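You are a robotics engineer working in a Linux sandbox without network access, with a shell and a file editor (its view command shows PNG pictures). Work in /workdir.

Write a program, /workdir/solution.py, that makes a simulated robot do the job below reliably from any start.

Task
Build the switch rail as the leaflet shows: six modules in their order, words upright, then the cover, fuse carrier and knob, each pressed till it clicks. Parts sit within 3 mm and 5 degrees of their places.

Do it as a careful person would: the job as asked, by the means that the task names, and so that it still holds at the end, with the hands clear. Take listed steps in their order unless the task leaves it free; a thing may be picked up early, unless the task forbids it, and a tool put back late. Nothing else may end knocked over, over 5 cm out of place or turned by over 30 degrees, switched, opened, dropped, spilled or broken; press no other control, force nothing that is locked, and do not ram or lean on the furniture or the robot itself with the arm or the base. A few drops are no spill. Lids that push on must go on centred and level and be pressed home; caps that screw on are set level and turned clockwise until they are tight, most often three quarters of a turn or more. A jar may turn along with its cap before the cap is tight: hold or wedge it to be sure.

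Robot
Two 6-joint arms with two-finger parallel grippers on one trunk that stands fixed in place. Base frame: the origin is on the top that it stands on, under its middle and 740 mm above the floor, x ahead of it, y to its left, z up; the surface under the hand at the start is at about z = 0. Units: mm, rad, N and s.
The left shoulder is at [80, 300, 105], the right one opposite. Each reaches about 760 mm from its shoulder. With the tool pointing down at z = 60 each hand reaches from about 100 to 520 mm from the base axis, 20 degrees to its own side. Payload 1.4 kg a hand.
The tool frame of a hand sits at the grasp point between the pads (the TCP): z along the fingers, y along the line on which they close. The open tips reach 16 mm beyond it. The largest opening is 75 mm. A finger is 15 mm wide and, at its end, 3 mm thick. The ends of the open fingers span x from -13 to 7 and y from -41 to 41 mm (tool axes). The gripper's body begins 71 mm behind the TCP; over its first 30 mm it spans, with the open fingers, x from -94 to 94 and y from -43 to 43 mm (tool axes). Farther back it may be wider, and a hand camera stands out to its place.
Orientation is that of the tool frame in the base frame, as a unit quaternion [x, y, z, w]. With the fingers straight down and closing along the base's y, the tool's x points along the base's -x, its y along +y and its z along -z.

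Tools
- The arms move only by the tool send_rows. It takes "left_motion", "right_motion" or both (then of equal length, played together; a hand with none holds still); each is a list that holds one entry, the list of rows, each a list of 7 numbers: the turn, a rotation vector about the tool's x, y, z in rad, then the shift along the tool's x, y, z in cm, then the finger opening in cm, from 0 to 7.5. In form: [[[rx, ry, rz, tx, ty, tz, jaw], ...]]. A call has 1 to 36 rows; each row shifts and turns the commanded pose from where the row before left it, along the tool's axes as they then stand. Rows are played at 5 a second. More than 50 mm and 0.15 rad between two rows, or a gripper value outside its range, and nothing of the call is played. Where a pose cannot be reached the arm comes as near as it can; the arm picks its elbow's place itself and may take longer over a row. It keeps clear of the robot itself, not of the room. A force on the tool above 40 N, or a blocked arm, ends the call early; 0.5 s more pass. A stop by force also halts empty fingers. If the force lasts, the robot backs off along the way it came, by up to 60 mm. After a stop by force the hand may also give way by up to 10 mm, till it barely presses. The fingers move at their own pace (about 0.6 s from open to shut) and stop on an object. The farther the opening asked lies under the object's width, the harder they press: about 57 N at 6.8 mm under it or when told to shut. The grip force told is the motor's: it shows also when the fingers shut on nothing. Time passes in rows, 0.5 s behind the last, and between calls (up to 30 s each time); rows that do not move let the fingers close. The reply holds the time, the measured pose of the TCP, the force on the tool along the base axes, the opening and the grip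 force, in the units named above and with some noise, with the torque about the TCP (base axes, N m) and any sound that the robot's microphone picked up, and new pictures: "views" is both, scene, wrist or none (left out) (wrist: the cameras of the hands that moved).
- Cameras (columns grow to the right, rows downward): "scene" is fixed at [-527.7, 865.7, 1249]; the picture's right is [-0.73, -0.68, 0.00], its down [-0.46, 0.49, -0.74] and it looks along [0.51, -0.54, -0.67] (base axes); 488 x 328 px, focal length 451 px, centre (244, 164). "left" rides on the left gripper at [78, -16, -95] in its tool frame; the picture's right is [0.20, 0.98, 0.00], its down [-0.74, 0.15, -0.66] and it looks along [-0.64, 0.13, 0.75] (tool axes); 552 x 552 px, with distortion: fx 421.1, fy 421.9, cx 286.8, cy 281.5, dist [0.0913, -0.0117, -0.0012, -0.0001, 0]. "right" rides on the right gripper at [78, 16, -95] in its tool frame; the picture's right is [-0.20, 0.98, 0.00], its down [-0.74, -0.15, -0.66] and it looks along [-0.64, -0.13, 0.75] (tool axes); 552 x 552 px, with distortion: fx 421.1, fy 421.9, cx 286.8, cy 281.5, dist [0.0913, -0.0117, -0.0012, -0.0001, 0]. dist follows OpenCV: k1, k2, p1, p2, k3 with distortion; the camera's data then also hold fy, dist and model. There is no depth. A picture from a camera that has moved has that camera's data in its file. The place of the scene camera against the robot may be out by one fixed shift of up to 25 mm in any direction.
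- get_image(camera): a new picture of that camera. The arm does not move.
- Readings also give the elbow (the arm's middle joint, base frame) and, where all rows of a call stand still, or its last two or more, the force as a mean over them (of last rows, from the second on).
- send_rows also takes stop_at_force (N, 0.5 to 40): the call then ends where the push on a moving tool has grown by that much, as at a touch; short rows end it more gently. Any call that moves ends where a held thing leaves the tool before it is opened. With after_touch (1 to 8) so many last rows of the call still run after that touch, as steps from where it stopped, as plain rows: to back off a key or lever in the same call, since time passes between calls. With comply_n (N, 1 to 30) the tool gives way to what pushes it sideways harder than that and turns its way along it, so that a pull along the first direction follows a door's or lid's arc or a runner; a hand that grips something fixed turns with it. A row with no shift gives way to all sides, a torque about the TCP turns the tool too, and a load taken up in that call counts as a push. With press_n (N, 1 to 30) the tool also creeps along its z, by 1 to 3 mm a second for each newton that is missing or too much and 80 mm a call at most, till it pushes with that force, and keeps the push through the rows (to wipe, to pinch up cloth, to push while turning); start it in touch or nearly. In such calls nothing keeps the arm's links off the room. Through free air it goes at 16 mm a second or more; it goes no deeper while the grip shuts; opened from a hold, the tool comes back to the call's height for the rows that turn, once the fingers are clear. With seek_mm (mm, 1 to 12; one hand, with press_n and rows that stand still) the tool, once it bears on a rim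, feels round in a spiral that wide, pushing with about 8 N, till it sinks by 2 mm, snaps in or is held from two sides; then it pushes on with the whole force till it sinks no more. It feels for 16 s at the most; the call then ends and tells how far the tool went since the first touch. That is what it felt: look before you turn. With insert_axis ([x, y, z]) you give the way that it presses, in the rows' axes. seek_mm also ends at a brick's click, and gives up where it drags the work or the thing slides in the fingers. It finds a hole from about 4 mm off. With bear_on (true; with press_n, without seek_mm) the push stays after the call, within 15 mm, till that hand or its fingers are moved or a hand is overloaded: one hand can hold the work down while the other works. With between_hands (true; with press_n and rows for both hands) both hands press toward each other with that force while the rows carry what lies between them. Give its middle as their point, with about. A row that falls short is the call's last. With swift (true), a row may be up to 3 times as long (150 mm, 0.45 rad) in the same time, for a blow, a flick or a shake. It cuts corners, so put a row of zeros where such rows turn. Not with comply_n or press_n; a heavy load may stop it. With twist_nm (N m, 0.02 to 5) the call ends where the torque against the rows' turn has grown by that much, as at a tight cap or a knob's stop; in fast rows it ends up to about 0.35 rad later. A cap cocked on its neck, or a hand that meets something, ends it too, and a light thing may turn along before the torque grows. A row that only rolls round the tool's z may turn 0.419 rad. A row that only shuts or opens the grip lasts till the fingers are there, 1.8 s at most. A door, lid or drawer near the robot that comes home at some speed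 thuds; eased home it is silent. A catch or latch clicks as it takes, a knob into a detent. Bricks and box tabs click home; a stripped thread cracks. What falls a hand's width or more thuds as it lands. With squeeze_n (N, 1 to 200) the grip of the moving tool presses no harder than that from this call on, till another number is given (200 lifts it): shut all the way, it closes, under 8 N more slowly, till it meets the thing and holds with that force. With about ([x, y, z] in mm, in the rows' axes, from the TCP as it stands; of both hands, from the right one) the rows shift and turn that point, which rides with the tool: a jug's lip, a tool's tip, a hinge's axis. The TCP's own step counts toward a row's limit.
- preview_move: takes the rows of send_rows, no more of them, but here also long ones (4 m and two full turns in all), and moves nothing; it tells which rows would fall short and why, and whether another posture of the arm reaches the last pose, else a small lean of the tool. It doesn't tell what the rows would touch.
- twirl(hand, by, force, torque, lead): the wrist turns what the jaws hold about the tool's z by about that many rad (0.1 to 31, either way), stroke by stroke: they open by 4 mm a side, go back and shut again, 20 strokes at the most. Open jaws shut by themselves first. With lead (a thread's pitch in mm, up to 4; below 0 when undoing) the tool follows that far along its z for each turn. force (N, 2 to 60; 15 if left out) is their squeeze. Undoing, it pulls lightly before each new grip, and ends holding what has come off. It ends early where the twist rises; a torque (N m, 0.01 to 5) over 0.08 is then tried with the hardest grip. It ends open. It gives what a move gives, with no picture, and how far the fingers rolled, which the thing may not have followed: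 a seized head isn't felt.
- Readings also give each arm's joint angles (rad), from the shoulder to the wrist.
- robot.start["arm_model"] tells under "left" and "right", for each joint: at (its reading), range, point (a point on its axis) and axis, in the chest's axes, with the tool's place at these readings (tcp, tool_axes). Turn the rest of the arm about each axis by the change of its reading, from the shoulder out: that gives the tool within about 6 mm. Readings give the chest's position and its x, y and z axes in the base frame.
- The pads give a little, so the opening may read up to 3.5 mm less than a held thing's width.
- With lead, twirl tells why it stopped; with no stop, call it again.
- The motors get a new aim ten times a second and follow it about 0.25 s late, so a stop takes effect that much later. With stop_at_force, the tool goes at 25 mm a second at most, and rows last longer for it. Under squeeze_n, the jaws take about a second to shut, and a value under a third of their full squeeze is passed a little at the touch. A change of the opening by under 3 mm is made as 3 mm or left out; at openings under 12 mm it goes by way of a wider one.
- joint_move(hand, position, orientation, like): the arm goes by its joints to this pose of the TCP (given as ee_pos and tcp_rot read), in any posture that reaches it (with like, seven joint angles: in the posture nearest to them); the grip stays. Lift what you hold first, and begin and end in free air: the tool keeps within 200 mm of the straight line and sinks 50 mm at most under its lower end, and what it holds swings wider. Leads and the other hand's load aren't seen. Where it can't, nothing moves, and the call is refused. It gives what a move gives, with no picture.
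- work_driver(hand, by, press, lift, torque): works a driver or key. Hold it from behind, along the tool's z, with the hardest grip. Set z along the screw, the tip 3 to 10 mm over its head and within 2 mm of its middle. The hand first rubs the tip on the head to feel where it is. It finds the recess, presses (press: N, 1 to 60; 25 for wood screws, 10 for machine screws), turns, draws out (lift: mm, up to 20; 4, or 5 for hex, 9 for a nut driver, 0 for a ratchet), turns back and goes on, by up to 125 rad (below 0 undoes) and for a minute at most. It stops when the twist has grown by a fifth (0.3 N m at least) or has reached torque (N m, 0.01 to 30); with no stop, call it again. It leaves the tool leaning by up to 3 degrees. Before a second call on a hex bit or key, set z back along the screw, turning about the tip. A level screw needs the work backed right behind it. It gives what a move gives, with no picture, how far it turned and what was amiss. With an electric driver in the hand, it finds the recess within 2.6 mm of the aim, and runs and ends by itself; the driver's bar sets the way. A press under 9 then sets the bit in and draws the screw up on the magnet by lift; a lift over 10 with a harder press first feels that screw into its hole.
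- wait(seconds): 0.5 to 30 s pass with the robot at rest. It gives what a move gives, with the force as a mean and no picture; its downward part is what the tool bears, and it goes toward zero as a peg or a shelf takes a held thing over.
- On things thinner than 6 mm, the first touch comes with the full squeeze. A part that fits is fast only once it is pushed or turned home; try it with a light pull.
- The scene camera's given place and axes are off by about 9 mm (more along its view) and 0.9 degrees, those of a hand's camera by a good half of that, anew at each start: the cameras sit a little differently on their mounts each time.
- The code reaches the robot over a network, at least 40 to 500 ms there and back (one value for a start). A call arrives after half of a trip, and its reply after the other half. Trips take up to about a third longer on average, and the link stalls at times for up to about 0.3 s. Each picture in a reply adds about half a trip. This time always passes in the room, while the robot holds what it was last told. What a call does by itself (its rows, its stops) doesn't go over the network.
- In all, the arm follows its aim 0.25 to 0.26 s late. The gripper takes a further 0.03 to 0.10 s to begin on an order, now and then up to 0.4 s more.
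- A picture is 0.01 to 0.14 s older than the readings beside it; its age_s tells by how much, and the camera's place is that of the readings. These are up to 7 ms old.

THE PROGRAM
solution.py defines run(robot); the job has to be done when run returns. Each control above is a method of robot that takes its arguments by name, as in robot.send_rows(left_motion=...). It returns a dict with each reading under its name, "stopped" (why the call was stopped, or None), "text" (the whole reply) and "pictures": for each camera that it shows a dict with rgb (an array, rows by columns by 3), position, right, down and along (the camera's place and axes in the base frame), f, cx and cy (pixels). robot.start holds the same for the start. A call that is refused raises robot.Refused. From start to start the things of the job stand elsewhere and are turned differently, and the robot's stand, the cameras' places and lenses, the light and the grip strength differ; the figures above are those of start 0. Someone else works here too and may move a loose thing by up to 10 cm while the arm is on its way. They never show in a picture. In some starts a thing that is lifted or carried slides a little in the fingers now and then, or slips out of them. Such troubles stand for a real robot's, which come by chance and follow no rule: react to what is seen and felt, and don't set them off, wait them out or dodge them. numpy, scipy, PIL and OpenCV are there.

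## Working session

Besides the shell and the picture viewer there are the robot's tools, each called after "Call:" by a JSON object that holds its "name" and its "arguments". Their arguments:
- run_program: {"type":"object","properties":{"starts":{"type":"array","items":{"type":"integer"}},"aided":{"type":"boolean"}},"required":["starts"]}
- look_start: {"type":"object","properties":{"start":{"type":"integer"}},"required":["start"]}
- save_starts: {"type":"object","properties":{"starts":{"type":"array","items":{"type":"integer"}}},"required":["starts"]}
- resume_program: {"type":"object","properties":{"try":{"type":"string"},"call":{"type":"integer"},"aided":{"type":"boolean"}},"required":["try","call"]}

Start 0 reads:
t: 0.0
left_ee_pos: [399.1, 297.3, 122.5]
left_tcp_rot: [-0.002, 1.0, -0.003, 0.003]
left_wrist_force: [1.2, -0.2, -0.4]
left_moment: [0.04, 0.01, 0.03]
left_grip_width: 75.2
left_grip_force: 0.1
left_joint angles: [0.005, 0.429, 0.0, 1.307, 1.398, 1.566, 0.009]
left_elbow: [190.0, 298.9, 344.9]
right_ee_pos: [398.4, -297.5, 131.0]
right_tcp_rot: [0.003, 1.0, 0.002, 0.002]
right_wrist_force: [0.3, -0.8, -1.0]
right_moment: [-0.01, -0.01, -0.01]
right_grip_width: 75.2
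right_grip_force: 0.0
right_joint angles: [0.003, 0.433, 0.0, 1.272, 1.433, 1.567, 0.01]
right_elbow: [191.2, -298.9, 345.1]
chest position: [0.1, 0.0, 104.8]
chest axes: [[1.0, 0.0, 0.0], [0.0, 1.0, 0.0], [0.0, 0.0, 1.0]]
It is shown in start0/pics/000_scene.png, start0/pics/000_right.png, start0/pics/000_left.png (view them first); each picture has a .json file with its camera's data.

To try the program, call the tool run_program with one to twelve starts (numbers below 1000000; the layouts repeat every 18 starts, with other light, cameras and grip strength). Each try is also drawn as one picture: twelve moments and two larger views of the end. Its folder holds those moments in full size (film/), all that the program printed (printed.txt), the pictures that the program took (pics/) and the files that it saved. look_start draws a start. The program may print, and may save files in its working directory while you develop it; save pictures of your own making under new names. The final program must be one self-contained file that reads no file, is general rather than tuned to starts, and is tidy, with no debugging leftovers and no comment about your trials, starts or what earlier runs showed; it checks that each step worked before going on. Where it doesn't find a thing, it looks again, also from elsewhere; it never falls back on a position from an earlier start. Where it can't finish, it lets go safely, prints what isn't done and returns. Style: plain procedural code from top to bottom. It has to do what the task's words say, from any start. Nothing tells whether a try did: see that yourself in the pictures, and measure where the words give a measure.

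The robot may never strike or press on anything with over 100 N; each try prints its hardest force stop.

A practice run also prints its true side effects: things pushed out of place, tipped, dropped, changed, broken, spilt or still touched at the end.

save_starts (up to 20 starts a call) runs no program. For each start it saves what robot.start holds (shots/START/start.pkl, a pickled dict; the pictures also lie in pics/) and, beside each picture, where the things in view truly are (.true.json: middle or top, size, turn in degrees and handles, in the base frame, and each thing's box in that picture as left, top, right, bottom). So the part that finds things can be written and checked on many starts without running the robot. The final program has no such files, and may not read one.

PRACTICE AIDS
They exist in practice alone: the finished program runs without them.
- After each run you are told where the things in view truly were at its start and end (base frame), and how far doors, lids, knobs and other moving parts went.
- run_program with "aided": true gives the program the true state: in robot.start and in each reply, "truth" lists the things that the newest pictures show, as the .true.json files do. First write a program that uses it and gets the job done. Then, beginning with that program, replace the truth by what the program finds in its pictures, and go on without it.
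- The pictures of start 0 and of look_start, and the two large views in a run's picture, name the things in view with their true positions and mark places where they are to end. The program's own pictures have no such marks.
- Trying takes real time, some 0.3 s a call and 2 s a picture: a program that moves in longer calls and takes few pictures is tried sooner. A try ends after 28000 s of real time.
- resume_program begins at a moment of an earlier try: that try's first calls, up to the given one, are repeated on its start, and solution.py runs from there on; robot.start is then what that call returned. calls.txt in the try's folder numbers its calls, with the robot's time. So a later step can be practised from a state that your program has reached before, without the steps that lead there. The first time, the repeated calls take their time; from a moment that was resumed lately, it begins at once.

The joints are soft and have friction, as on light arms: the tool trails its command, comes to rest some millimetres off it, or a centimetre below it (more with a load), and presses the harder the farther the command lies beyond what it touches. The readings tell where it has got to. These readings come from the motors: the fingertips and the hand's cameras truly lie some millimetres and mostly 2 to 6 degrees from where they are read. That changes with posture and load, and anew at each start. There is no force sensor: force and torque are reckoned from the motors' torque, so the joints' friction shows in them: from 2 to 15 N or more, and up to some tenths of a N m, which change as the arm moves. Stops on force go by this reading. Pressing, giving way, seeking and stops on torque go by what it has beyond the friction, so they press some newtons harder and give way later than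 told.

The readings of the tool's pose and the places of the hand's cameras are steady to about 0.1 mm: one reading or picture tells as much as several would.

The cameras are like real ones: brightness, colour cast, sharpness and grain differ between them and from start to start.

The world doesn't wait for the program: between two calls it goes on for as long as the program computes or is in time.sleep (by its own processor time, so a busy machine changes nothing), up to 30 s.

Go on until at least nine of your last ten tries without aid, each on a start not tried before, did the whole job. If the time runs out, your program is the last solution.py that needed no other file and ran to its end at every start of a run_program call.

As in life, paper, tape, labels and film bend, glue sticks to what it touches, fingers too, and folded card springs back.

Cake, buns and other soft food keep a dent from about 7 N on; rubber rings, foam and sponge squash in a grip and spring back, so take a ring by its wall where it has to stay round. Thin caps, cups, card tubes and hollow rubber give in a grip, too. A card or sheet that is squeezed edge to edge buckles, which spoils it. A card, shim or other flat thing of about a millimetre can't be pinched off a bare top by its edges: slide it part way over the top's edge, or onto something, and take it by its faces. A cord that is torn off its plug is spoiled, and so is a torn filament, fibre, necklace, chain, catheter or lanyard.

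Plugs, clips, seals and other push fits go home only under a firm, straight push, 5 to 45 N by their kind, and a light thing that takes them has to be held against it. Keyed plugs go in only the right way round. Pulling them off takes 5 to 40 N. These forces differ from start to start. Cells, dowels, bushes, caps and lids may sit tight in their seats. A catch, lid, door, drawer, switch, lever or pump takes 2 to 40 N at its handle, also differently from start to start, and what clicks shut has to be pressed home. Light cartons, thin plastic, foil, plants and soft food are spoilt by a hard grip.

```bash
cd /workdir; ls -laR . | head -50; cat start0/pics/*.json; nproc; free -g; python3 -V; pip list 2>/dev/null
```

```text
.:
total 16
drwxr-xr-x  4 agent agent 4096 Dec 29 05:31 .
drwxr-xr-x 22 root  root  4096 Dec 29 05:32 ..
drwxr-xr-x  2 agent agent 4096 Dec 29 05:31 pics
drwxr-xr-x  3 agent agent 4096 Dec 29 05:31 start0

./pics:
total 8
drwxr-xr-x 2 agent agent 4096 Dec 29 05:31 .
drwxr-xr-x 4 agent agent 4096 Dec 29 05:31 ..

./start0:
total 12
drwxr-xr-x 3 agent agent 4096 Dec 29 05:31 .
drwxr-xr-x 4 agent agent 4096 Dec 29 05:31 ..
drwxr-xr-x 2 agent agent 4096 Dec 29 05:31 pics

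./start0/pics:
total 972
drwxr-xr-x 2 agent agent   4096 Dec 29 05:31 .
drwxr-xr-x 3 agent agent   4096 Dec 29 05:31 ..
-rw-r--r-- 1 agent agent    276 Jan  1  1970 000_left.json
-rw-r--r-- 1 agent agent 329821 Jan  1  1970 000_left.png
-rw-r--r-- 1 agent agent    277 Jan  1  1970 000_right.json
-rw-r--r-- 1 agent agent 350624 Jan  1  1970 000_right.png
-rw-r--r-- 1 agent agent    198 Jan  1  1970 000_scene.json
-rw-r--r-- 1 agent agent 289700 Jan  1  1970 000_scene.png
{"position": [320.4, 282.1, 216.8], "right": [-0.2065, 0.9784, -0.0054], "down": [0.7344, 0.1586, 0.6599], "along": [0.6465, 0.1323, -0.7513], "f": 421.1, "cx": 286.8, "cy": 281.5, "fy": 421.9, "dist": [0.0913, -0.0117, -0.0012, -0.0001, 0], "model": "radial", "age_s": 0.053}{"position": [319.8, -281.2, 225.7], "right": [0.2098, 0.9777, 0.0058], "down": [0.7352, -0.1617, 0.6583], "along": [0.6446, -0.1338, -0.7527], "f": 421.1, "cx": 286.8, "cy": 281.5, "fy": 421.9, "dist": [0.0913, -0.0117, -0.0012, -0.0001, 0], "model": "radial", "age_s": 0.025}{"position": [-527.7, 865.7, 1249.0], "right": [-0.7292, -0.6843, 0.0], "down": [-0.4569, 0.4869, -0.7444], "along": [0.5094, -0.5428, -0.6677], "f": 450.6, "cx": 244.0, "cy": 164.0, "age_s": 0.043}2
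               total        used        free      shared  buff/cache   available
Mem:               3           0           3           0           0           3
Swap:              0           0           0
Python 3.13.15
```

View /workdir/start0/pics/000_scene.png

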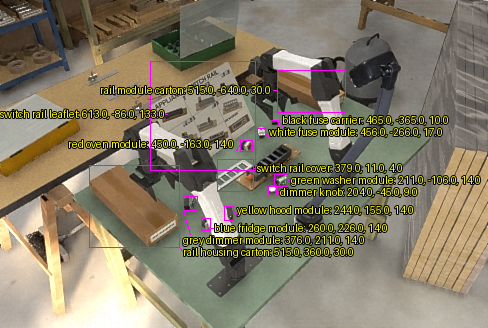

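View /workdir/start0/pics/000_left.png

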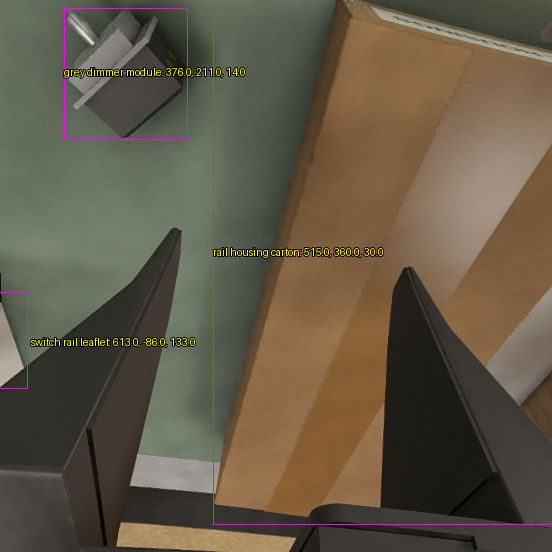

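View /workdir/start0/pics/000_right.png

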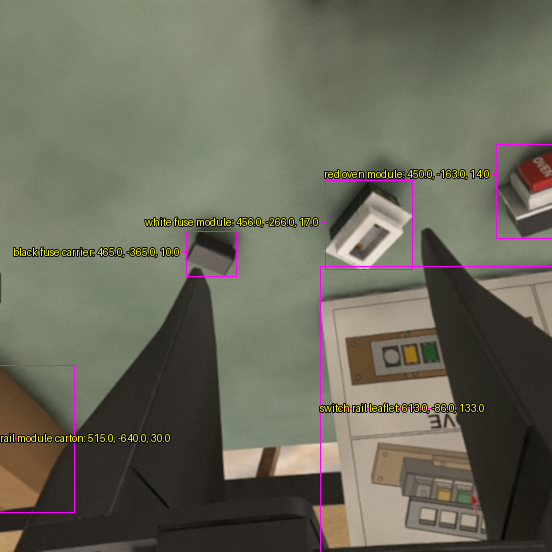

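Call:
{"name": "save_starts", "arguments": {"starts": [0,1,2,3,4,5,6,7,8,9,10,11,12,13,14,15,16,17]}}

```text
shots/0: start.pkl, pics/000_scene.true.json, pics/000_right.true.json, pics/000_left.true.json
shots/1: start.pkl, pics/000_scene.true.json, pics/000_right.true.json, pics/000_left.true.json
shots/2: start.pkl, pics/000_scene.true.json, pics/000_right.true.json, pics/000_left.true.json
shots/3: start.pkl, pics/000_scene.true.json, pics/000_right.true.json, pics/000_left.true.json
shots/4: start.pkl, pics/000_scene.true.json, pics/000_right.true.json, pics/000_left.true.json
shots/5: start.pkl, pics/000_scene.true.json, pics/000_right.true.json, pics/000_left.true.json
shots/6: start.pkl, pics/000_scene.true.json, pics/000_right.true.json, pics/000_left.true.json
shots/7: start.pkl, pics/000_scene.true.json, pics/000_right.true.json, pics/000_left.true.json
shots/8: start.pkl, pics/000_scene.true.json, pics/000_right.true.json, pics/000_left.true.json
shots/9: start.pkl, pics/000_scene.true.json, pics/000_right.true.json, pics/000_left.true.json
shots/10: start.pkl, pics/000_scene.true.json, pics/000_right.true.json, pics/000_left.true.json
shots/11: start.pkl, pics/000_scene.true.json, pics/000_right.true.json, pics/000_left.true.json
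shots/12: start.pkl, pics/000_scene.true.json, pics/000_right.true.json, pics/000_left.true.json
shots/13: start.pkl, pics/000_scene.true.json, pics/000_right.true.json, pics/000_left.true.json
shots/14: start.pkl, pics/000_scene.true.json, pics/000_right.true.json, pics/000_left.true.json
shots/15: start.pkl, pics/000_scene.true.json, pics/000_right.true.json, pics/000_left.true.json
shots/16: start.pkl, pics/000_scene.true.json, pics/000_right.true.json, pics/000_left.true.json
shots/17: start.pkl, pics/000_scene.true.json, pics/000_right.true.json, pics/000_left.true.json
```

Call:
{"name": "look_start", "arguments": {"start": 1}}

```text
t: 0.0
left_ee_pos: [398.7, 297.3, 133.4]
left_tcp_rot: [-0.002, 1.0, -0.003, 0.002]
left_wrist_force: [-1.0, 0.2, 0.2]
left_moment: [0.01, 0.0, -0.01]
left_grip_width: 75.0
left_grip_force: 0.1
left_joint angles: [0.005, 0.435, 0.0, 1.26, 1.443, 1.566, 0.009]
left_elbow: [191.1, 299.0, 344.2]
right_ee_pos: [399.8, -297.7, 130.9]
right_tcp_rot: [0.002, 1.0, 0.002, 0.004]
right_wrist_force: [0.2, 1.0, 0.4]
right_moment: [-0.02, 0.07, 0.02]
right_grip_width: 75.0
right_grip_force: 0.1
right_joint angles: [0.003, 0.433, 0.0, 1.271, 1.429, 1.567, 0.009]
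right_elbow: [191.2, -299.3, 345.0]
chest position: [-0.3, -0.1, 105.1]
chest axes: [[1.0, 0.0, 0.0], [0.0, 1.0, 0.0], [0.0, 0.0, 1.0]]
pictures: runs/002_start1/pics/000_scene.png, runs/002_start1/pics/000_right.png, runs/002_start1/pics/000_left.png
```

```bash
cd /workdir; ls -R shots/0 runs; cat shots/0/pics/000_scene.true.json; echo; python3 -c "
import pickle
d=pickle.load(open('shots/0/start.pkl','rb'))
for k,v in d.items():
    if k!='pictures': print(k,':',v)
for k,v in d['pictures'].items():
    print(k,{a:(b if a!='rgb' else b.shape) for a,b in v.items()})
"; python3 -c "
import numpy, scipy, cv2, PIL
print(numpy.__version__, scipy.__version__, cv2.__version__, PIL.__version__)"; which gcc g++ cc
```

```text
runs:
002_start1

runs/002_start1:
pics

runs/002_start1/pics:
000_left.json
000_left.png
000_right.json
000_right.png
000_scene.json
000_scene.png

shots/0:
pics
start.pkl

shots/0/pics:
000_left.json
000_left.png
000_left.true.json
000_right.json
000_right.png
000_right.true.json
000_scene.json
000_scene.png
000_scene.true.json
{"time_s": 0.0, "things": [{"name": "white fuse module", "centre": [456.0, -266.0, 17.0], "size": [28.0, 46.0, 33.0], "yaw": 50.0, "tilt": 0, "foot_top_z": [0.0, 33.0], "box": [257, 128, 265, 139]}, {"name": "red oven module", "centre": [450.0, -163.0, 14.0], "size": [28.0, 46.0, 39.0], "yaw": 17.0, "tilt": 82, "foot_top_z": [-3.0, 30.0], "box": [240, 140, 252, 151]}, {"name": "blue fridge module", "centre": [260.0, 226.0, 14.0], "size": [28.0, 46.0, 39.0], "yaw": 5.0, "tilt": 82, "foot_top_z": [-3.0, 30.0], "box": [201, 218, 210, 230]}, {"name": "green washer module", "centre": [211.0, -106.0, 14.0], "size": [28.0, 46.0, 39.0], "yaw": -11.0, "tilt": 82, "foot_top_z": [-3.0, 30.0], "box": [274, 174, 287, 186]}, {"name": "yellow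 hood module", "centre": [244.0, 155.0, 14.0], "size": [28.0, 46.0, 39.0], "yaw": -127.0, "tilt": 82, "foot_top_z": [-3.0, 30.0], "box": [224, 206, 233, 220]}, {"name": "grey dimmer module", "centre": [376.0, 211.0, 14.0], "size": [28.0, 46.0, 46.0], "yaw": 47.0, "tilt": 82, "foot_top_z": [-3.0, 31.0], "box": [183, 196, 197, 210]}, {"name": "switch rail cover", "centre": [379.0, 11.0, 4.0], "size": [218.0, 58.0, 8.0], "yaw": -92.0, "tilt": 0, "foot_top_z": [0.0, 8.0], "box": [217, 159, 253, 191]}, {"name": "black fuse carrier", "centre": [465.0, -365.0, 10.0], "size": [16.0, 27.0, 19.0], "yaw": 142.0, "tilt": 0, "foot_top_z": [0.0, 19.0], "box": [271, 120, 278, 125]}, {"name": "dimmer knob", "centre": [204.0, -45.0, 9.0], "size": [28.0, 28.0, 18.0], "yaw": 8.0, "tilt": 0, "foot_top_z": [0.0, 18.0], "box": [268, 186, 276, 195]}, {"name": "rail housing carton", "centre": [515.0, 360.0, 30.0], "size": [130.0, 360.0, 60.0], "yaw": -92.0, "tilt": 0, "foot_top_z": [0.0, 60.0], "box": [89, 165, 179, 247]}, {"name": "switch rail leaflet", "centre": [613.0, -86.0, 133.0], "size": [420.0, 193.0, 265.0], "yaw": -88.0, "tilt": 0, "foot_top_z": [0.0, 265.0], "box": [150, 61, 255, 170]}, {"name": "rail module carton", "centre": [515.0, -640.0, 30.0], "size": [130.0, 360.0, 60.0], "yaw": -88.0, "tilt": 0, "foot_top_z": [0.0, 60.0], "box": [277, 70, 345, 112]}]}
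stopped : None
text : t: 0.0
left_ee_pos: [399.1, 297.3, 122.5]
left_tcp_rot: [-0.002, 1.0, -0.003, 0.003]
left_wrist_force: [1.2, -0.2, -0.4]
left_moment: [0.04, 0.01, 0.03]
left_grip_width: 75.2
left_grip_force: 0.1
left_joint angles: [0.005, 0.429, 0.0, 1.307, 1.398, 1.566, 0.009]
left_elbow: [190.0, 298.9, 344.9]
right_ee_pos: [398.4, -297.5, 131.0]
right_tcp_rot: [0.003, 1.0, 0.002, 0.002]
right_wrist_force: [0.3, -0.8, -1.0]
right_moment: [-0.01, -0.01, -0.01]
right_grip_width: 75.2
right_grip_force: 0.0
right_joint angles: [0.003, 0.433, 0.0, 1.272, 1.433, 1.567, 0.01]
right_elbow: [191.2, -298.9, 345.1]
chest position: [0.1, 0.0, 104.8]
chest axes: [[1.0, 0.0, 0.0], [0.0, 1.0, 0.0], [0.0, 0.0, 1.0]]
t : 0.0
left_ee_pos : [399.1, 297.3, 122.5]
left_tcp_rot : [-0.002, 1.0, -0.003, 0.003]
left_wrist_force : [1.2, -0.2, -0.4]
left_moment : [0.04, 0.01, 0.03]
left_grip_width : 75.2
left_grip_force : 0.1
left_joint angles : [0.005, 0.429, 0.0, 1.307, 1.398, 1.566, 0.009]
left_elbow : [190.0, 298.9, 344.9]
right_ee_pos : [398.4, -297.5, 131.0]
right_tcp_rot : [0.003, 1.0, 0.002, 0.002]
right_wrist_force : [0.3, -0.8, -1.0]
right_moment : [-0.01, -0.01, -0.01]
right_grip_width : 75.2
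right_grip_force : 0.0
right_joint angles : [0.003, 0.433, 0.0, 1.272, 1.433, 1.567, 0.01]
right_elbow : [191.2, -298.9, 345.1]
chest position : [0.1, 0.0, 104.8]
chest axes : [[1.0, 0.0, 0.0], [0.0, 1.0, 0.0], [0.0, 0.0, 1.0]]
arm_model : {'left': {'at': [0.00436, 0.43005, 0.0, 1.30812, 1.39801, 1.56504, 0.00873], 'range': [[-2.58309, 3.01942], [-1.53589, 2.05949], [0.0, 0.0], [0.03491, 3.05433], [-1.53589, 1.53589], [0.03491, 3.10669], [-2.05949, 2.05949]], 'point': [[60.0, 300.0, -40.9], [80.0, 299.9, 0.0], [80.0, 299.9, 0.0], [190.1, 299.4, 240.0], [441.6, 298.3, 258.3], [481.5, 298.2, 184.6], [442.2, 298.1, 149.0]], 'axis': [[0.0, 0.0, -1.0], [0.0044, 1.0, 0.0], [0.0, 0.0, 0.0], [0.0044, 1.0, 0.0], [0.0044, 1.0, 0.0], [1.0, -0.0044, 0.0054], [-0.0054, 0.0058, 1.0]], 'slides': [False, False, False, False, False, False, False], 'tcp': [398.9, 297.2, 17.8], 'tool_axes': [[-1.0, -0.0043, -0.0054], [-0.0043, 1.0, -0.0058], [0.0054, -0.0058, -1.0]]}, 'right': {'at': [0.00367, 0.43267, 0.0, 1.27252, 1.43309, 1.56678, 0.00995], 'range': [[-2.58309, 3.01942], [-1.53589, 2.05949], [0.0, 0.0], [0.03491, 3.05433], [-1.53589, 1.53589], [0.03491, 3.10669], [-2.05949, 2.05949]], 'point': [[60.0, -300.0, -40.9], [80.0, -299.9, 0.0], [80.0, -299.9, 0.0], [190.7, -299.5, 239.7], [441.5, -298.6, 266.3], [481.3, -298.5, 192.5], [441.9, -298.5, 157.0]], 'axis': [[0.0, 0.0, 1.0], [-0.0037, 1.0, 0.0], [0.0, 0.0, 0.0], [-0.0037, 1.0, 0.0], [-0.0037, 1.0, 0.0], [-1.0, -0.0037, -0.0033], [0.0033, 0.004, -1.0]], 'slides': [False, False, False, False, False, False, False], 'tcp': [398.3, -297.7, 25.9], 'tool_axes': [[-1.0, 0.0063, -0.0033], [0.0063, 1.0, 0.004], [0.0033, 0.004, -1.0]]}}
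scene {'position': array([-527.7,  865.7, 1249. ]), 'right': array([-0.7292, -0.6843,  0.    ]), 'down': array([-0.4569,  0.4869, -0.7444]), 'along': array([ 0.5094, -0.5428, -0.6677]), 'f': 450.6, 'cx': 244.0, 'cy': 164.0, 'age_s': 0.043, 'rgb': (328, 488, 3)}
right {'position': array([ 319.8, -281.2,  225.7]), 'right': array([0.2098, 0.9777, 0.0058]), 'down': array([ 0.7352, -0.1617,  0.6583]), 'along': array([ 0.6446, -0.1338, -0.7527]), 'f': 421.1, 'cx': 286.8, 'cy': 281.5, 'fy': 421.9, 'dist': array([ 0.0913, -0.0117, -0.0012, -0.0001,  0.    ]), 'model': 'radial', 'age_s': 0.025, 'rgb': (552, 552, 3)}
left {'position': array([320.4, 282.1, 216.8]), 'right': array([-0.2065,  0.9784, -0.0054]), 'down': array([0.7344, 0.1586, 0.6599]), 'along': array([ 0.6465,  0.1323, -0.7513]), 'f': 421.1, 'cx': 286.8, 'cy': 281.5, 'fy': 421.9, 'dist': array([ 0.0913, -0.0117, -0.0012, -0.0001,  0.    ]), 'model': 'radial', 'age_s': 0.053, 'rgb': (552, 552, 3)}
2.3.5 1.16.1 4.12.0 12.3.0which: no gcc in (/usr/local/sbin:/usr/local/bin:/usr/sbin:/usr/bin:/sbin:/bin)
which: no g++ in (/usr/local/sbin:/usr/local/bin:/usr/sbin:/usr/bin:/sbin:/bin)
which: no cc in (/usr/local/sbin:/usr/local/bin:/usr/sbin:/usr/bin:/sbin:/bin)
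```

View /workdir/runs/002_start1/pics/000_scene.png

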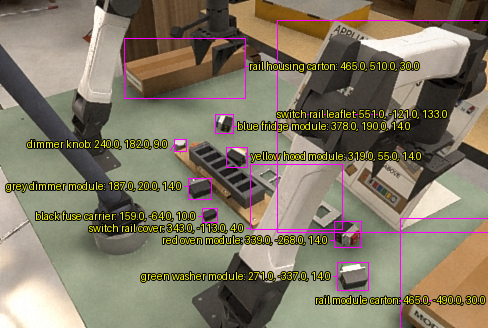

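```bash
cd /workdir; mkdir -p dev/v; cat > dev/ov.py <<'E'
import pickle, json, numpy as np, cv2
ims=[]
for s in range(18):
    d=pickle.load(open(f'shots/{s}/start.pkl','rb'))
    p=d['pictures']['scene']
    print(s,p['position'],p['f'],p['rgb'].shape, d['left_ee_pos'],d['right_ee_pos'],d['chest position'], d['pictures']['left']['f'], d['pictures']['left']['rgb'].shape)
    th={}
    for c in ['scene','left','right']:
        for t in json.load(open(f'shots/{s}/pics/000_{c}.true.json'))['things']: th[t['name']]=t
    for n,t in sorted(th.items()): print('    ',n,t['centre'],t['yaw'],t['tilt'],t['foot_top_z'])
    im=cv2.resize(p['rgb'],(732,492),interpolation=cv2.INTER_CUBIC)
    cv2.putText(im,str(s),(5,25),0,1,(255,255,0),2)
    ims.append(im)
for k in range(3):
    g=np.vstack([np.hstack(ims[6*k+2*i:6*k+2*i+2]) for i in range(3)])
    cv2.imwrite(f'dev/v/ov{k}.png',g[...,::-1])
E
python3 dev/ov.py
```

```text
0 [-527.7  865.7 1249. ] 450.6 (328, 488, 3) [399.1, 297.3, 122.5] [398.4, -297.5, 131.0] [0.1, 0.0, 104.8] 421.1 (552, 552, 3)
     black fuse carrier [465.0, -365.0, 10.0] 142.0 0 [0.0, 19.0]
     blue fridge module [260.0, 226.0, 14.0] 5.0 82 [-3.0, 30.0]
     dimmer knob [204.0, -45.0, 9.0] 8.0 0 [0.0, 18.0]
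     green washer module [211.0, -106.0, 14.0] -11.0 82 [-3.0, 30.0]
     grey dimmer module [376.0, 211.0, 14.0] 47.0 82 [-3.0, 31.0]
     rail housing carton [515.0, 360.0, 30.0] -92.0 0 [0.0, 60.0]
     rail module carton [515.0, -640.0, 30.0] -88.0 0 [0.0, 60.0]
     red oven module [450.0, -163.0, 14.0] 17.0 82 [-3.0, 30.0]
     switch rail cover [379.0, 11.0, 4.0] -92.0 0 [0.0, 8.0]
     switch rail leaflet [613.0, -86.0, 133.0] -88.0 0 [0.0, 265.0]
     white fuse module [456.0, -266.0, 17.0] 50.0 0 [0.0, 33.0]
     yellow hood module [244.0, 155.0, 14.0] -127.0 82 [-3.0, 30.0]
1 [-162.1 -574.6  640.6] 430.0 (328, 488, 3) [398.7, 297.3, 133.4] [399.8, -297.7, 130.9] [-0.3, -0.1, 105.1] 421.1 (552, 552, 3)
     black fuse carrier [159.0, -64.0, 10.0] 84.0 0 [0.0, 19.0]
     blue fridge module [378.0, 190.0, 14.0] -49.0 82 [-3.0, 30.0]
     dimmer knob [240.0, 182.0, 9.0] -106.0 0 [0.0, 18.0]
     green washer module [271.0, -337.0, 14.0] -115.0 82 [-3.0, 30.0]
     grey dimmer module [187.0, 20.0, 14.0] -99.0 82 [-3.0, 31.0]
     rail housing carton [465.0, 510.0, 30.0] -92.0 0 [0.0, 60.0]
     rail module carton [465.0, -490.0, 30.0] -88.0 0 [0.0, 60.0]
     red oven module [339.0, -268.0, 14.0] 97.0 82 [-3.0, 30.0]
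     switch rail cover [343.0, -113.0, 4.0] -86.0 0 [0.0, 8.0]
     switch rail leaflet [551.0, -121.0, 133.0] -97.0 0 [0.0, 265.0]
     yellow hood module [319.0, 55.0, 14.0] -169.0 82 [-3.0, 30.0]
2 [-123.1  361.2  822.7] 420.7 (328, 488, 3) [398.6, 297.3, 131.8] [398.6, -297.6, 131.2] [-0.0, -0.0, 104.8] 421.1 (552, 552, 3)
     black fuse carrier [362.0, -127.0, 10.0] 0.0 0 [0.0, 19.0]
     blue fridge module [214.0, 60.0, 14.0] -71.0 82 [-3.0, 30.0]
     dimmer knob [392.0, 209.0, 9.0] -66.0 0 [0.0, 18.0]
     green washer module [484.0, -57.0, 14.0] 26.0 82 [-3.0, 30.0]
     grey dimmer module [93.0, 85.0, 14.0] -77.0 82 [-3.0, 31.0]
     rail housing carton [515.0, 460.0, 30.0] -92.0 0 [0.0, 60.0]
     rail module carton [515.0, -540.0, 30.0] -88.0 0 [0.0, 60.0]
     red oven module [149.0, -65.0, 14.0] 157.0 82 [-3.0, 30.0]
     switch rail cover [464.0, -212.0, 4.0] -88.0 0 [0.0, 8.0]
     switch rail leaflet [624.0, -40.0, 133.0] -90.0 0 [0.0, 265.0]
     white fuse module [230.0, -385.0, 17.0] 93.0 0 [0.0, 33.0]
     yellow hood module [392.0, 68.0, 14.0] -2.0 82 [-3.0, 30.0]
3 [-297.3 -724.5 1431.9] 450.6 (328, 488, 3) [399.0, 296.9, 132.2] [399.5, -298.0, 131.1] [-0.0, -0.0, 104.9] 421.1 (552, 552, 3)
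     black fuse carrier [205.0, 56.0, 10.0] 42.0 0 [0.0, 19.0]
     blue fridge module [405.0, 213.0, 14.0] -147.0 82 [-3.0, 30.0]
     dimmer knob [200.0, 362.0, 9.0] -27.0 0 [0.0, 18.0]
     green washer module [190.0, 131.0, 14.0] -170.0 82 [-3.0, 30.0]
     grey dimmer module [279.0, 419.0, 14.0] 75.0 82 [-3.0, 31.0]
     rail housing carton [515.0, 560.0, 30.0] -92.0 0 [0.0, 60.0]
     rail module carton [515.0, -440.0, 30.0] -88.0 0 [0.0, 60.0]
     switch rail cover [438.0, 51.0, 4.0] 97.0 0 [0.0, 8.0]
     switch rail leaflet [624.0, 60.0, 133.0] -90.0 0 [0.0, 265.0]
     white fuse module [381.0, -259.0, 17.0] 132.0 0 [0.0, 33.0]
     yellow hood module [248.0, 247.0, 14.0] -103.0 82 [-3.0, 30.0]
4 [-277.1  481.1 1195.1] 450.6 (328, 488, 3) [398.5, 297.0, 129.9] [399.5, -297.4, 130.4] [0.0, 0.0, 105.1] 421.1 (552, 552, 3)
     black fuse carrier [147.0, -219.0, 10.0] -138.0 0 [0.0, 19.0]
     blue fridge module [345.0, -228.0, 14.0] 83.0 82 [-3.0, 30.0]
     dimmer knob [51.0, 144.0, 9.0] -6.0 0 [0.0, 18.0]
     green washer module [338.0, -346.0, 14.0] -4.0 82 [-3.0, 30.0]
     grey dimmer module [351.0, 107.0, 14.0] -96.0 82 [-3.0, 31.0]
     rail housing carton [465.0, 410.0, 30.0] -92.0 0 [0.0, 60.0]
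     rail module carton [465.0, -590.0, 30.0] -88.0 0 [0.0, 60.0]
     red oven module [265.0, -336.0, 14.0] -35.0 82 [-3.0, 30.0]
     switch rail cover [428.0, -300.0, 4.0] -90.0 0 [0.0, 8.0]
     switch rail leaflet [574.0, -90.0, 133.0] -90.0 0 [0.0, 265.0]
     white fuse module [170.0, -84.0, 17.0] -179.0 0 [0.0, 33.0]
     yellow hood module [242.0, 218.0, 14.0] -112.0 82 [-3.0, 30.0]
5 [ -98.5 -169.7 1373.1] 450.6 (328, 488, 3) [399.4, 297.2, 127.6] [399.9, -298.0, 130.5] [-0.0, 0.1, 105.1] 421.1 (552, 552, 3)
     blue fridge module [342.0, 129.0, 14.0] -7.0 82 [-3.0, 30.0]
     dimmer knob [212.0, -56.0, 9.0] 98.0 0 [0.0, 18.0]
     green washer module [390.0, -341.0, 14.0] -117.0 82 [-3.0, 30.0]
     grey dimmer module [95.0, 89.0, 14.0] -52.0 82 [-3.0, 31.0]
     rail housing carton [515.0, 360.0, 30.0] -92.0 0 [0.0, 60.0]
     rail module carton [515.0, -640.0, 30.0] -88.0 0 [0.0, 60.0]
     red oven module [155.0, -446.0, 14.0] -132.0 82 [-3.0, 30.0]
     switch rail cover [429.0, -84.0, 4.0] 78.0 0 [0.0, 8.0]
     switch rail leaflet [603.0, -236.0, 133.0] -88.0 0 [0.0, 265.0]
     white fuse module [407.0, -464.0, 17.0] 103.0 0 [0.0, 33.0]
     yellow hood module [192.0, -174.0, 14.0] -47.0 82 [-3.0, 30.0]
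6 [-202.  -658.4 1040.2] 450.6 (328, 488, 3) [398.6, 297.7, 131.6] [399.4, -297.4, 130.8] [0.0, -0.1, 105.0] 421.1 (552, 552, 3)
     blue fridge module [401.0, 138.0, 14.0] -19.0 82 [-3.0, 30.0]
     dimmer knob [483.0, 238.0, 9.0] -91.0 0 [0.0, 18.0]
     green washer module [316.0, -305.0, 14.0] -15.0 82 [-3.0, 30.0]
     grey dimmer module [271.0, 322.0, 14.0] -91.0 82 [-3.0, 31.0]
     rail housing carton [515.0, 510.0, 30.0] -92.0 0 [0.0, 60.0]
     rail module carton [515.0, -490.0, 30.0] -88.0 0 [0.0, 60.0]
     red oven module [139.0, -191.0, 14.0] -43.0 82 [-3.0, 30.0]
     switch rail cover [466.0, -101.0, 4.0] 89.0 0 [0.0, 8.0]
     switch rail leaflet [624.0, 10.0, 133.0] -90.0 0 [0.0, 265.0]
     white fuse module [335.0, -371.0, 17.0] 97.0 0 [0.0, 33.0]
     yellow hood module [368.0, -12.0, 14.0] 99.0 82 [-3.0, 30.0]
7 [-133.9  469.5  754.2] 450.6 (328, 488, 3) [399.1, 297.1, 124.4] [398.1, -297.7, 131.1] [-0.0, 0.2, 104.9] 421.1 (552, 552, 3)
     black fuse carrier [350.0, -378.0, 10.0] -21.0 0 [0.0, 19.0]
     blue fridge module [235.0, 140.0, 14.0] -35.0 82 [-3.0, 30.0]
     dimmer knob [436.0, 67.0, 9.0] -21.0 0 [0.0, 18.0]
     green washer module [140.0, -139.0, 14.0] 161.0 82 [-3.0, 30.0]
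     grey dimmer module [365.0, 52.0, 14.0] -39.0 82 [-3.0, 31.0]
     rail housing carton [515.0, 460.0, 30.0] -92.0 0 [0.0, 60.0]
     rail module carton [515.0, -540.0, 30.0] -88.0 0 [0.0, 60.0]
     red oven module [145.0, -224.0, 14.0] 35.0 82 [-3.0, 30.0]
     switch rail cover [370.0, -268.0, 4.0] 173.0 0 [0.0, 8.0]
     switch rail leaflet [624.0, -40.0, 133.0] -90.0 0 [0.0, 265.0]
     white fuse module [390.0, -131.0, 17.0] 137.0 0 [0.0, 33.0]
     yellow hood module [401.0, 331.0, 14.0] -131.0 82 [-3.0, 30.0]
8 [ 43.3 502.2 770.2] 409.6 (328, 488, 3) [399.0, 297.3, 131.7] [398.5, -297.6, 131.2] [-0.1, -0.1, 105.1] 421.1 (552, 552, 3)
     black fuse carrier [141.0, -392.0, 10.0] -14.0 0 [0.0, 19.0]
     blue fridge module [137.0, 196.0, 14.0] 60.0 82 [-3.0, 30.0]
     dimmer knob [239.0, 77.0, 9.0] -51.0 0 [0.0, 18.0]
     green washer module [390.0, -216.0, 14.0] 140.0 82 [-3.0, 30.0]
     rail housing carton [515.0, 460.0, 30.0] -92.0 0 [0.0, 60.0]
     rail module carton [515.0, -540.0, 30.0] -88.0 0 [0.0, 60.0]
     red oven module [192.0, -40.0, 14.0] 158.0 82 [-3.0, 30.0]
     switch rail cover [371.0, -17.0, 4.0] 91.0 0 [0.0, 8.0]
     switch rail leaflet [624.0, -40.0, 133.0] -90.0 0 [0.0, 265.0]
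     white fuse module [464.0, -266.0, 17.0] 96.0 0 [0.0, 33.0]
     yellow hood module [419.0, 198.0, 14.0] 156.0 82 [-3.0, 30.0]
9 [-317.8  622.8 1020. ] 450.6 (328, 488, 3) [397.8, 297.6, 132.1] [399.3, -298.4, 131.1] [0.0, -0.0, 105.1] 421.1 (552, 552, 3)
     black fuse carrier [157.0, -34.0, 10.0] 70.0 0 [0.0, 19.0]
     blue fridge module [309.0, 343.0, 14.0] 73.0 82 [-3.0, 30.0]
     dimmer knob [303.0, 126.0, 9.0] 57.0 0 [0.0, 18.0]
     green washer module [366.0, -189.0, 14.0] 107.0 82 [-3.0, 30.0]
     grey dimmer module [241.0, -113.0, 14.0] 151.0 82 [-3.0, 31.0]
     rail housing carton [515.0, 460.0, 30.0] -92.0 0 [0.0, 60.0]
     rail module carton [515.0, -540.0, 30.0] -88.0 0 [0.0, 60.0]
     red oven module [288.0, -293.0, 14.0] -74.0 82 [-3.0, 30.0]
     switch rail cover [406.0, 46.0, 4.0] -93.0 0 [0.0, 8.0]
     switch rail leaflet [608.0, -49.0, 133.0] -93.0 0 [0.0, 265.0]
     white fuse module [165.0, -173.0, 17.0] -96.0 0 [0.0, 33.0]
     yellow hood module [347.0, 242.0, 14.0] -16.0 82 [-3.0, 30.0]
10 [-712.9  943.6  939.5] 450.6 (328, 488, 3) [398.4, 297.5, 132.4] [399.8, -297.6, 130.8] [-0.1, -0.2, 105.0] 421.1 (552, 552, 3)
     black fuse carrier [195.0, -57.0, 10.0] -39.0 0 [0.0, 19.0]
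     blue fridge module [448.0, 141.0, 14.0] 169.0 82 [-3.0, 30.0]
     dimmer knob [153.0, 44.0, 9.0] 120.0 0 [0.0, 18.0]
     green washer module [287.0, -261.0, 14.0] 180.0 82 [-3.0, 30.0]
     grey dimmer module [132.0, 164.0, 14.0] 68.0 82 [-3.0, 31.0]
     rail housing carton [465.0, 410.0, 30.0] -92.0 0 [0.0, 60.0]
     rail module carton [465.0, -590.0, 30.0] -88.0 0 [0.0, 60.0]
     switch rail cover [358.0, -27.0, 4.0] -78.0 0 [0.0, 8.0]
     switch rail leaflet [553.0, -157.0, 133.0] -87.0 0 [0.0, 265.0]
     white fuse module [234.0, -344.0, 17.0] 11.0 0 [0.0, 33.0]
     yellow hood module [288.0, 254.0, 14.0] -7.0 82 [-3.0, 30.0]
11 [ 77.6  97.1 977.3] 306.9 (328, 488, 3) [398.5, 297.2, 128.5] [400.1, -297.3, 130.6] [-0.1, 0.1, 105.1] 421.1 (552, 552, 3)
     black fuse carrier [192.0, -105.0, 10.0] 144.0 0 [0.0, 19.0]
     blue fridge module [110.0, 54.0, 14.0] 147.0 82 [-3.0, 30.0]
     dimmer knob [248.0, 292.0, 9.0] -31.0 0 [0.0, 18.0]
     green washer module [108.0, -156.0, 14.0] -30.0 82 [-3.0, 30.0]
     grey dimmer module [401.0, 213.0, 14.0] -162.0 82 [-3.0, 31.0]
     rail housing carton [465.0, 510.0, 30.0] -92.0 0 [0.0, 60.0]
     rail module carton [465.0, -490.0, 30.0] -88.0 0 [0.0, 60.0]
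     red oven module [358.0, -196.0, 14.0] -41.0 82 [-3.0, 30.0]
     switch rail cover [357.0, 41.0, 4.0] -97.0 0 [0.0, 8.0]
     switch rail leaflet [574.0, 10.0, 133.0] -90.0 0 [0.0, 265.0]
     white fuse module [179.0, -32.0, 17.0] 89.0 0 [0.0, 33.0]
     yellow hood module [250.0, 217.0, 14.0] 20.0 82 [-3.0, 30.0]
12 [-628.7  825.9 1209. ] 450.6 (328, 488, 3) [397.4, 297.2, 131.5] [398.3, -297.4, 130.8] [-0.0, 0.0, 105.1] 421.1 (552, 552, 3)
     black fuse carrier [373.0, -362.0, 10.0] 8.0 0 [0.0, 19.0]
     blue fridge module [155.0, 33.0, 14.0] -2.0 82 [-3.0, 30.0]
     dimmer knob [319.0, 88.0, 9.0] 46.0 0 [0.0, 18.0]
     green washer module [236.0, -392.0, 14.0] -135.0 82 [-3.0, 30.0]
     grey dimmer module [228.0, 120.0, 14.0] 108.0 82 [-3.0, 31.0]
     rail housing carton [465.0, 410.0, 30.0] -92.0 0 [0.0, 60.0]
     rail module carton [465.0, -590.0, 30.0] -88.0 0 [0.0, 60.0]
     red oven module [184.0, -153.0, 14.0] -15.0 82 [-3.0, 30.0]
     switch rail cover [382.0, -104.0, 4.0] 116.0 0 [0.0, 8.0]
     switch rail leaflet [574.0, -97.0, 133.0] -90.0 0 [0.0, 265.0]
     white fuse module [352.0, -262.0, 17.0] -13.0 0 [0.0, 33.0]
     yellow hood module [306.0, 230.0, 14.0] -107.0 82 [-3.0, 30.0]
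13 [-118.7  390.6  805.9] 450.6 (328, 488, 3) [397.2, 297.1, 132.6] [397.2, -297.4, 131.2] [-0.1, 0.0, 105.0] 421.1 (552, 552, 3)
     black fuse carrier [407.0, -351.0, 10.0] 174.0 0 [0.0, 19.0]
     blue fridge module [190.0, -220.0, 14.0] 143.0 82 [-3.0, 30.0]
     dimmer knob [247.0, 24.0, 9.0] -98.0 0 [0.0, 18.0]
     green washer module [203.0, -318.0, 14.0] -161.0 82 [-3.0, 30.0]
     grey dimmer module [411.0, 89.0, 14.0] -3.0 82 [-3.0, 31.0]
     rail housing carton [515.0, 360.0, 30.0] -92.0 0 [0.0, 60.0]
     rail module carton [515.0, -640.0, 30.0] -88.0 0 [0.0, 60.0]
     red oven module [410.0, -270.0, 14.0] -96.0 82 [-3.0, 30.0]
     switch rail cover [402.0, -79.0, 4.0] -92.0 0 [0.0, 8.0]
     switch rail leaflet [618.0, -89.0, 133.0] -90.0 0 [0.0, 265.0]
     white fuse module [482.0, -104.0, 17.0] 19.0 0 [0.0, 33.0]
     yellow hood module [226.0, -115.0, 14.0] 95.0 82 [-3.0, 30.0]
14 [-273.4 -495.5 1126.9] 450.6 (328, 488, 3) [398.0, 296.9, 131.5] [399.6, -297.5, 130.8] [-0.1, -0.0, 105.0] 421.1 (552, 552, 3)
     black fuse carrier [107.0, -165.0, 10.0] -6.0 0 [0.0, 19.0]
     blue fridge module [115.0, 82.0, 14.0] -129.0 82 [-3.0, 30.0]
     dimmer knob [481.0, 285.0, 9.0] -68.0 0 [0.0, 18.0]
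     green washer module [318.0, -124.0, 14.0] 118.0 82 [-3.0, 30.0]
     grey dimmer module [287.0, 262.0, 14.0] 10.0 82 [-3.0, 31.0]
     rail housing carton [515.0, 560.0, 30.0] -92.0 0 [0.0, 60.0]
     rail module carton [515.0, -440.0, 30.0] -88.0 0 [0.0, 60.0]
     red oven module [223.0, -171.0, 14.0] -21.0 82 [-3.0, 30.0]
     switch rail cover [397.0, 129.0, 4.0] -90.0 0 [0.0, 8.0]
     switch rail leaflet [624.0, 60.0, 133.0] -90.0 0 [0.0, 265.0]
     white fuse module [274.0, -280.0, 17.0] 72.0 0 [0.0, 33.0]
     yellow hood module [372.0, 360.0, 14.0] -87.0 82 [-3.0, 30.0]
15 [-516.8  779.4 1197.4] 450.6 (328, 488, 3) [398.9, 297.2, 132.2] [397.4, -297.9, 131.2] [-0.2, -0.1, 105.1] 421.1 (552, 552, 3)
     black fuse carrier [217.0, -63.0, 10.0] -14.0 0 [0.0, 19.0]
     blue fridge module [392.0, 181.0, 14.0] -175.0 82 [-3.0, 30.0]
     dimmer knob [470.0, -28.0, 9.0] -133.0 0 [0.0, 18.0]
     green washer module [191.0, -180.0, 14.0] -3.0 82 [-3.0, 30.0]
     rail housing carton [515.0, 460.0, 30.0] -92.0 0 [0.0, 60.0]
     rail module carton [515.0, -540.0, 30.0] -88.0 0 [0.0, 60.0]
     red oven module [402.0, -228.0, 14.0] -87.0 82 [-3.0, 30.0]
     switch rail cover [383.0, -59.0, 4.0] -90.0 0 [0.0, 8.0]
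     switch rail leaflet [624.0, -40.0, 133.0] -90.0 0 [0.0, 265.0]
     white fuse module [468.0, -205.0, 17.0] -151.0 0 [0.0, 33.0]
     yellow hood module [328.0, 255.0, 14.0] 70.0 82 [-3.0, 30.0]
16 [-16.4 147.5 957.2] 400.0 (328, 488, 3) [398.5, 297.9, 129.0] [400.0, -297.5, 130.5] [-0.2, -0.0, 105.0] 421.1 (552, 552, 3)
     black fuse carrier [328.0, -206.0, 10.0] 48.0 0 [0.0, 19.0]
     blue fridge module [476.0, -113.0, 14.0] -15.0 82 [-3.0, 30.0]
     dimmer knob [136.0, 190.0, 9.0] -140.0 0 [0.0, 18.0]
     green washer module [230.0, -69.0, 14.0] 159.0 82 [-3.0, 30.0]
     grey dimmer module [349.0, 150.0, 14.0] -103.0 82 [-3.0, 31.0]
     rail housing carton [515.0, 460.0, 30.0] -92.0 0 [0.0, 60.0]
     rail module carton [515.0, -540.0, 30.0] -88.0 0 [0.0, 60.0]
     red oven module [322.0, -267.0, 14.0] 30.0 82 [-3.0, 30.0]
     switch rail cover [389.0, -36.0, 4.0] -84.0 0 [0.0, 8.0]
     switch rail leaflet [616.0, -3.0, 133.0] -91.0 0 [0.0, 265.0]
     white fuse module [446.0, -270.0, 17.0] 105.0 0 [0.0, 33.0]
     yellow hood module [191.0, 3.0, 14.0] -134.0 82 [-3.0, 30.0]
17 [127.3   4.5 936.1] 429.1 (328, 488, 3) [400.0, 297.4, 114.8] [398.9, -297.5, 130.8] [0.1, 0.1, 105.1] 421.1 (552, 552, 3)
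     black fuse carrier [229.0, -66.0, 10.0] -7.0 0 [0.0, 19.0]
     blue fridge module [378.0, 176.0, 14.0] -3.0 82 [-3.0, 30.0]
     dimmer knob [108.0, 99.0, 9.0] 6.0 0 [0.0, 18.0]
     green washer module [304.0, -243.0, 14.0] 6.0 82 [-3.0, 30.0]
     grey dimmer module [288.0, 200.0, 14.0] 137.0 82 [-3.0, 31.0]
     rail housing carton [515.0, 460.0, 30.0] -92.0 0 [0.0, 60.0]
     rail module carton [515.0, -540.0, 30.0] -88.0 0 [0.0, 60.0]
     red oven module [201.0, 100.0, 14.0] 135.0 82 [-3.0, 30.0]
     switch rail cover [435.0, -87.0, 4.0] -105.0 0 [0.0, 8.0]
     switch rail leaflet [613.0, -15.0, 133.0] -91.0 0 [0.0, 265.0]
     white fuse module [409.0, -251.0, 17.0] -135.0 0 [0.0, 33.0]
     yellow hood module [366.0, 81.0, 14.0] 153.0 82 [-3.0, 30.0]
```

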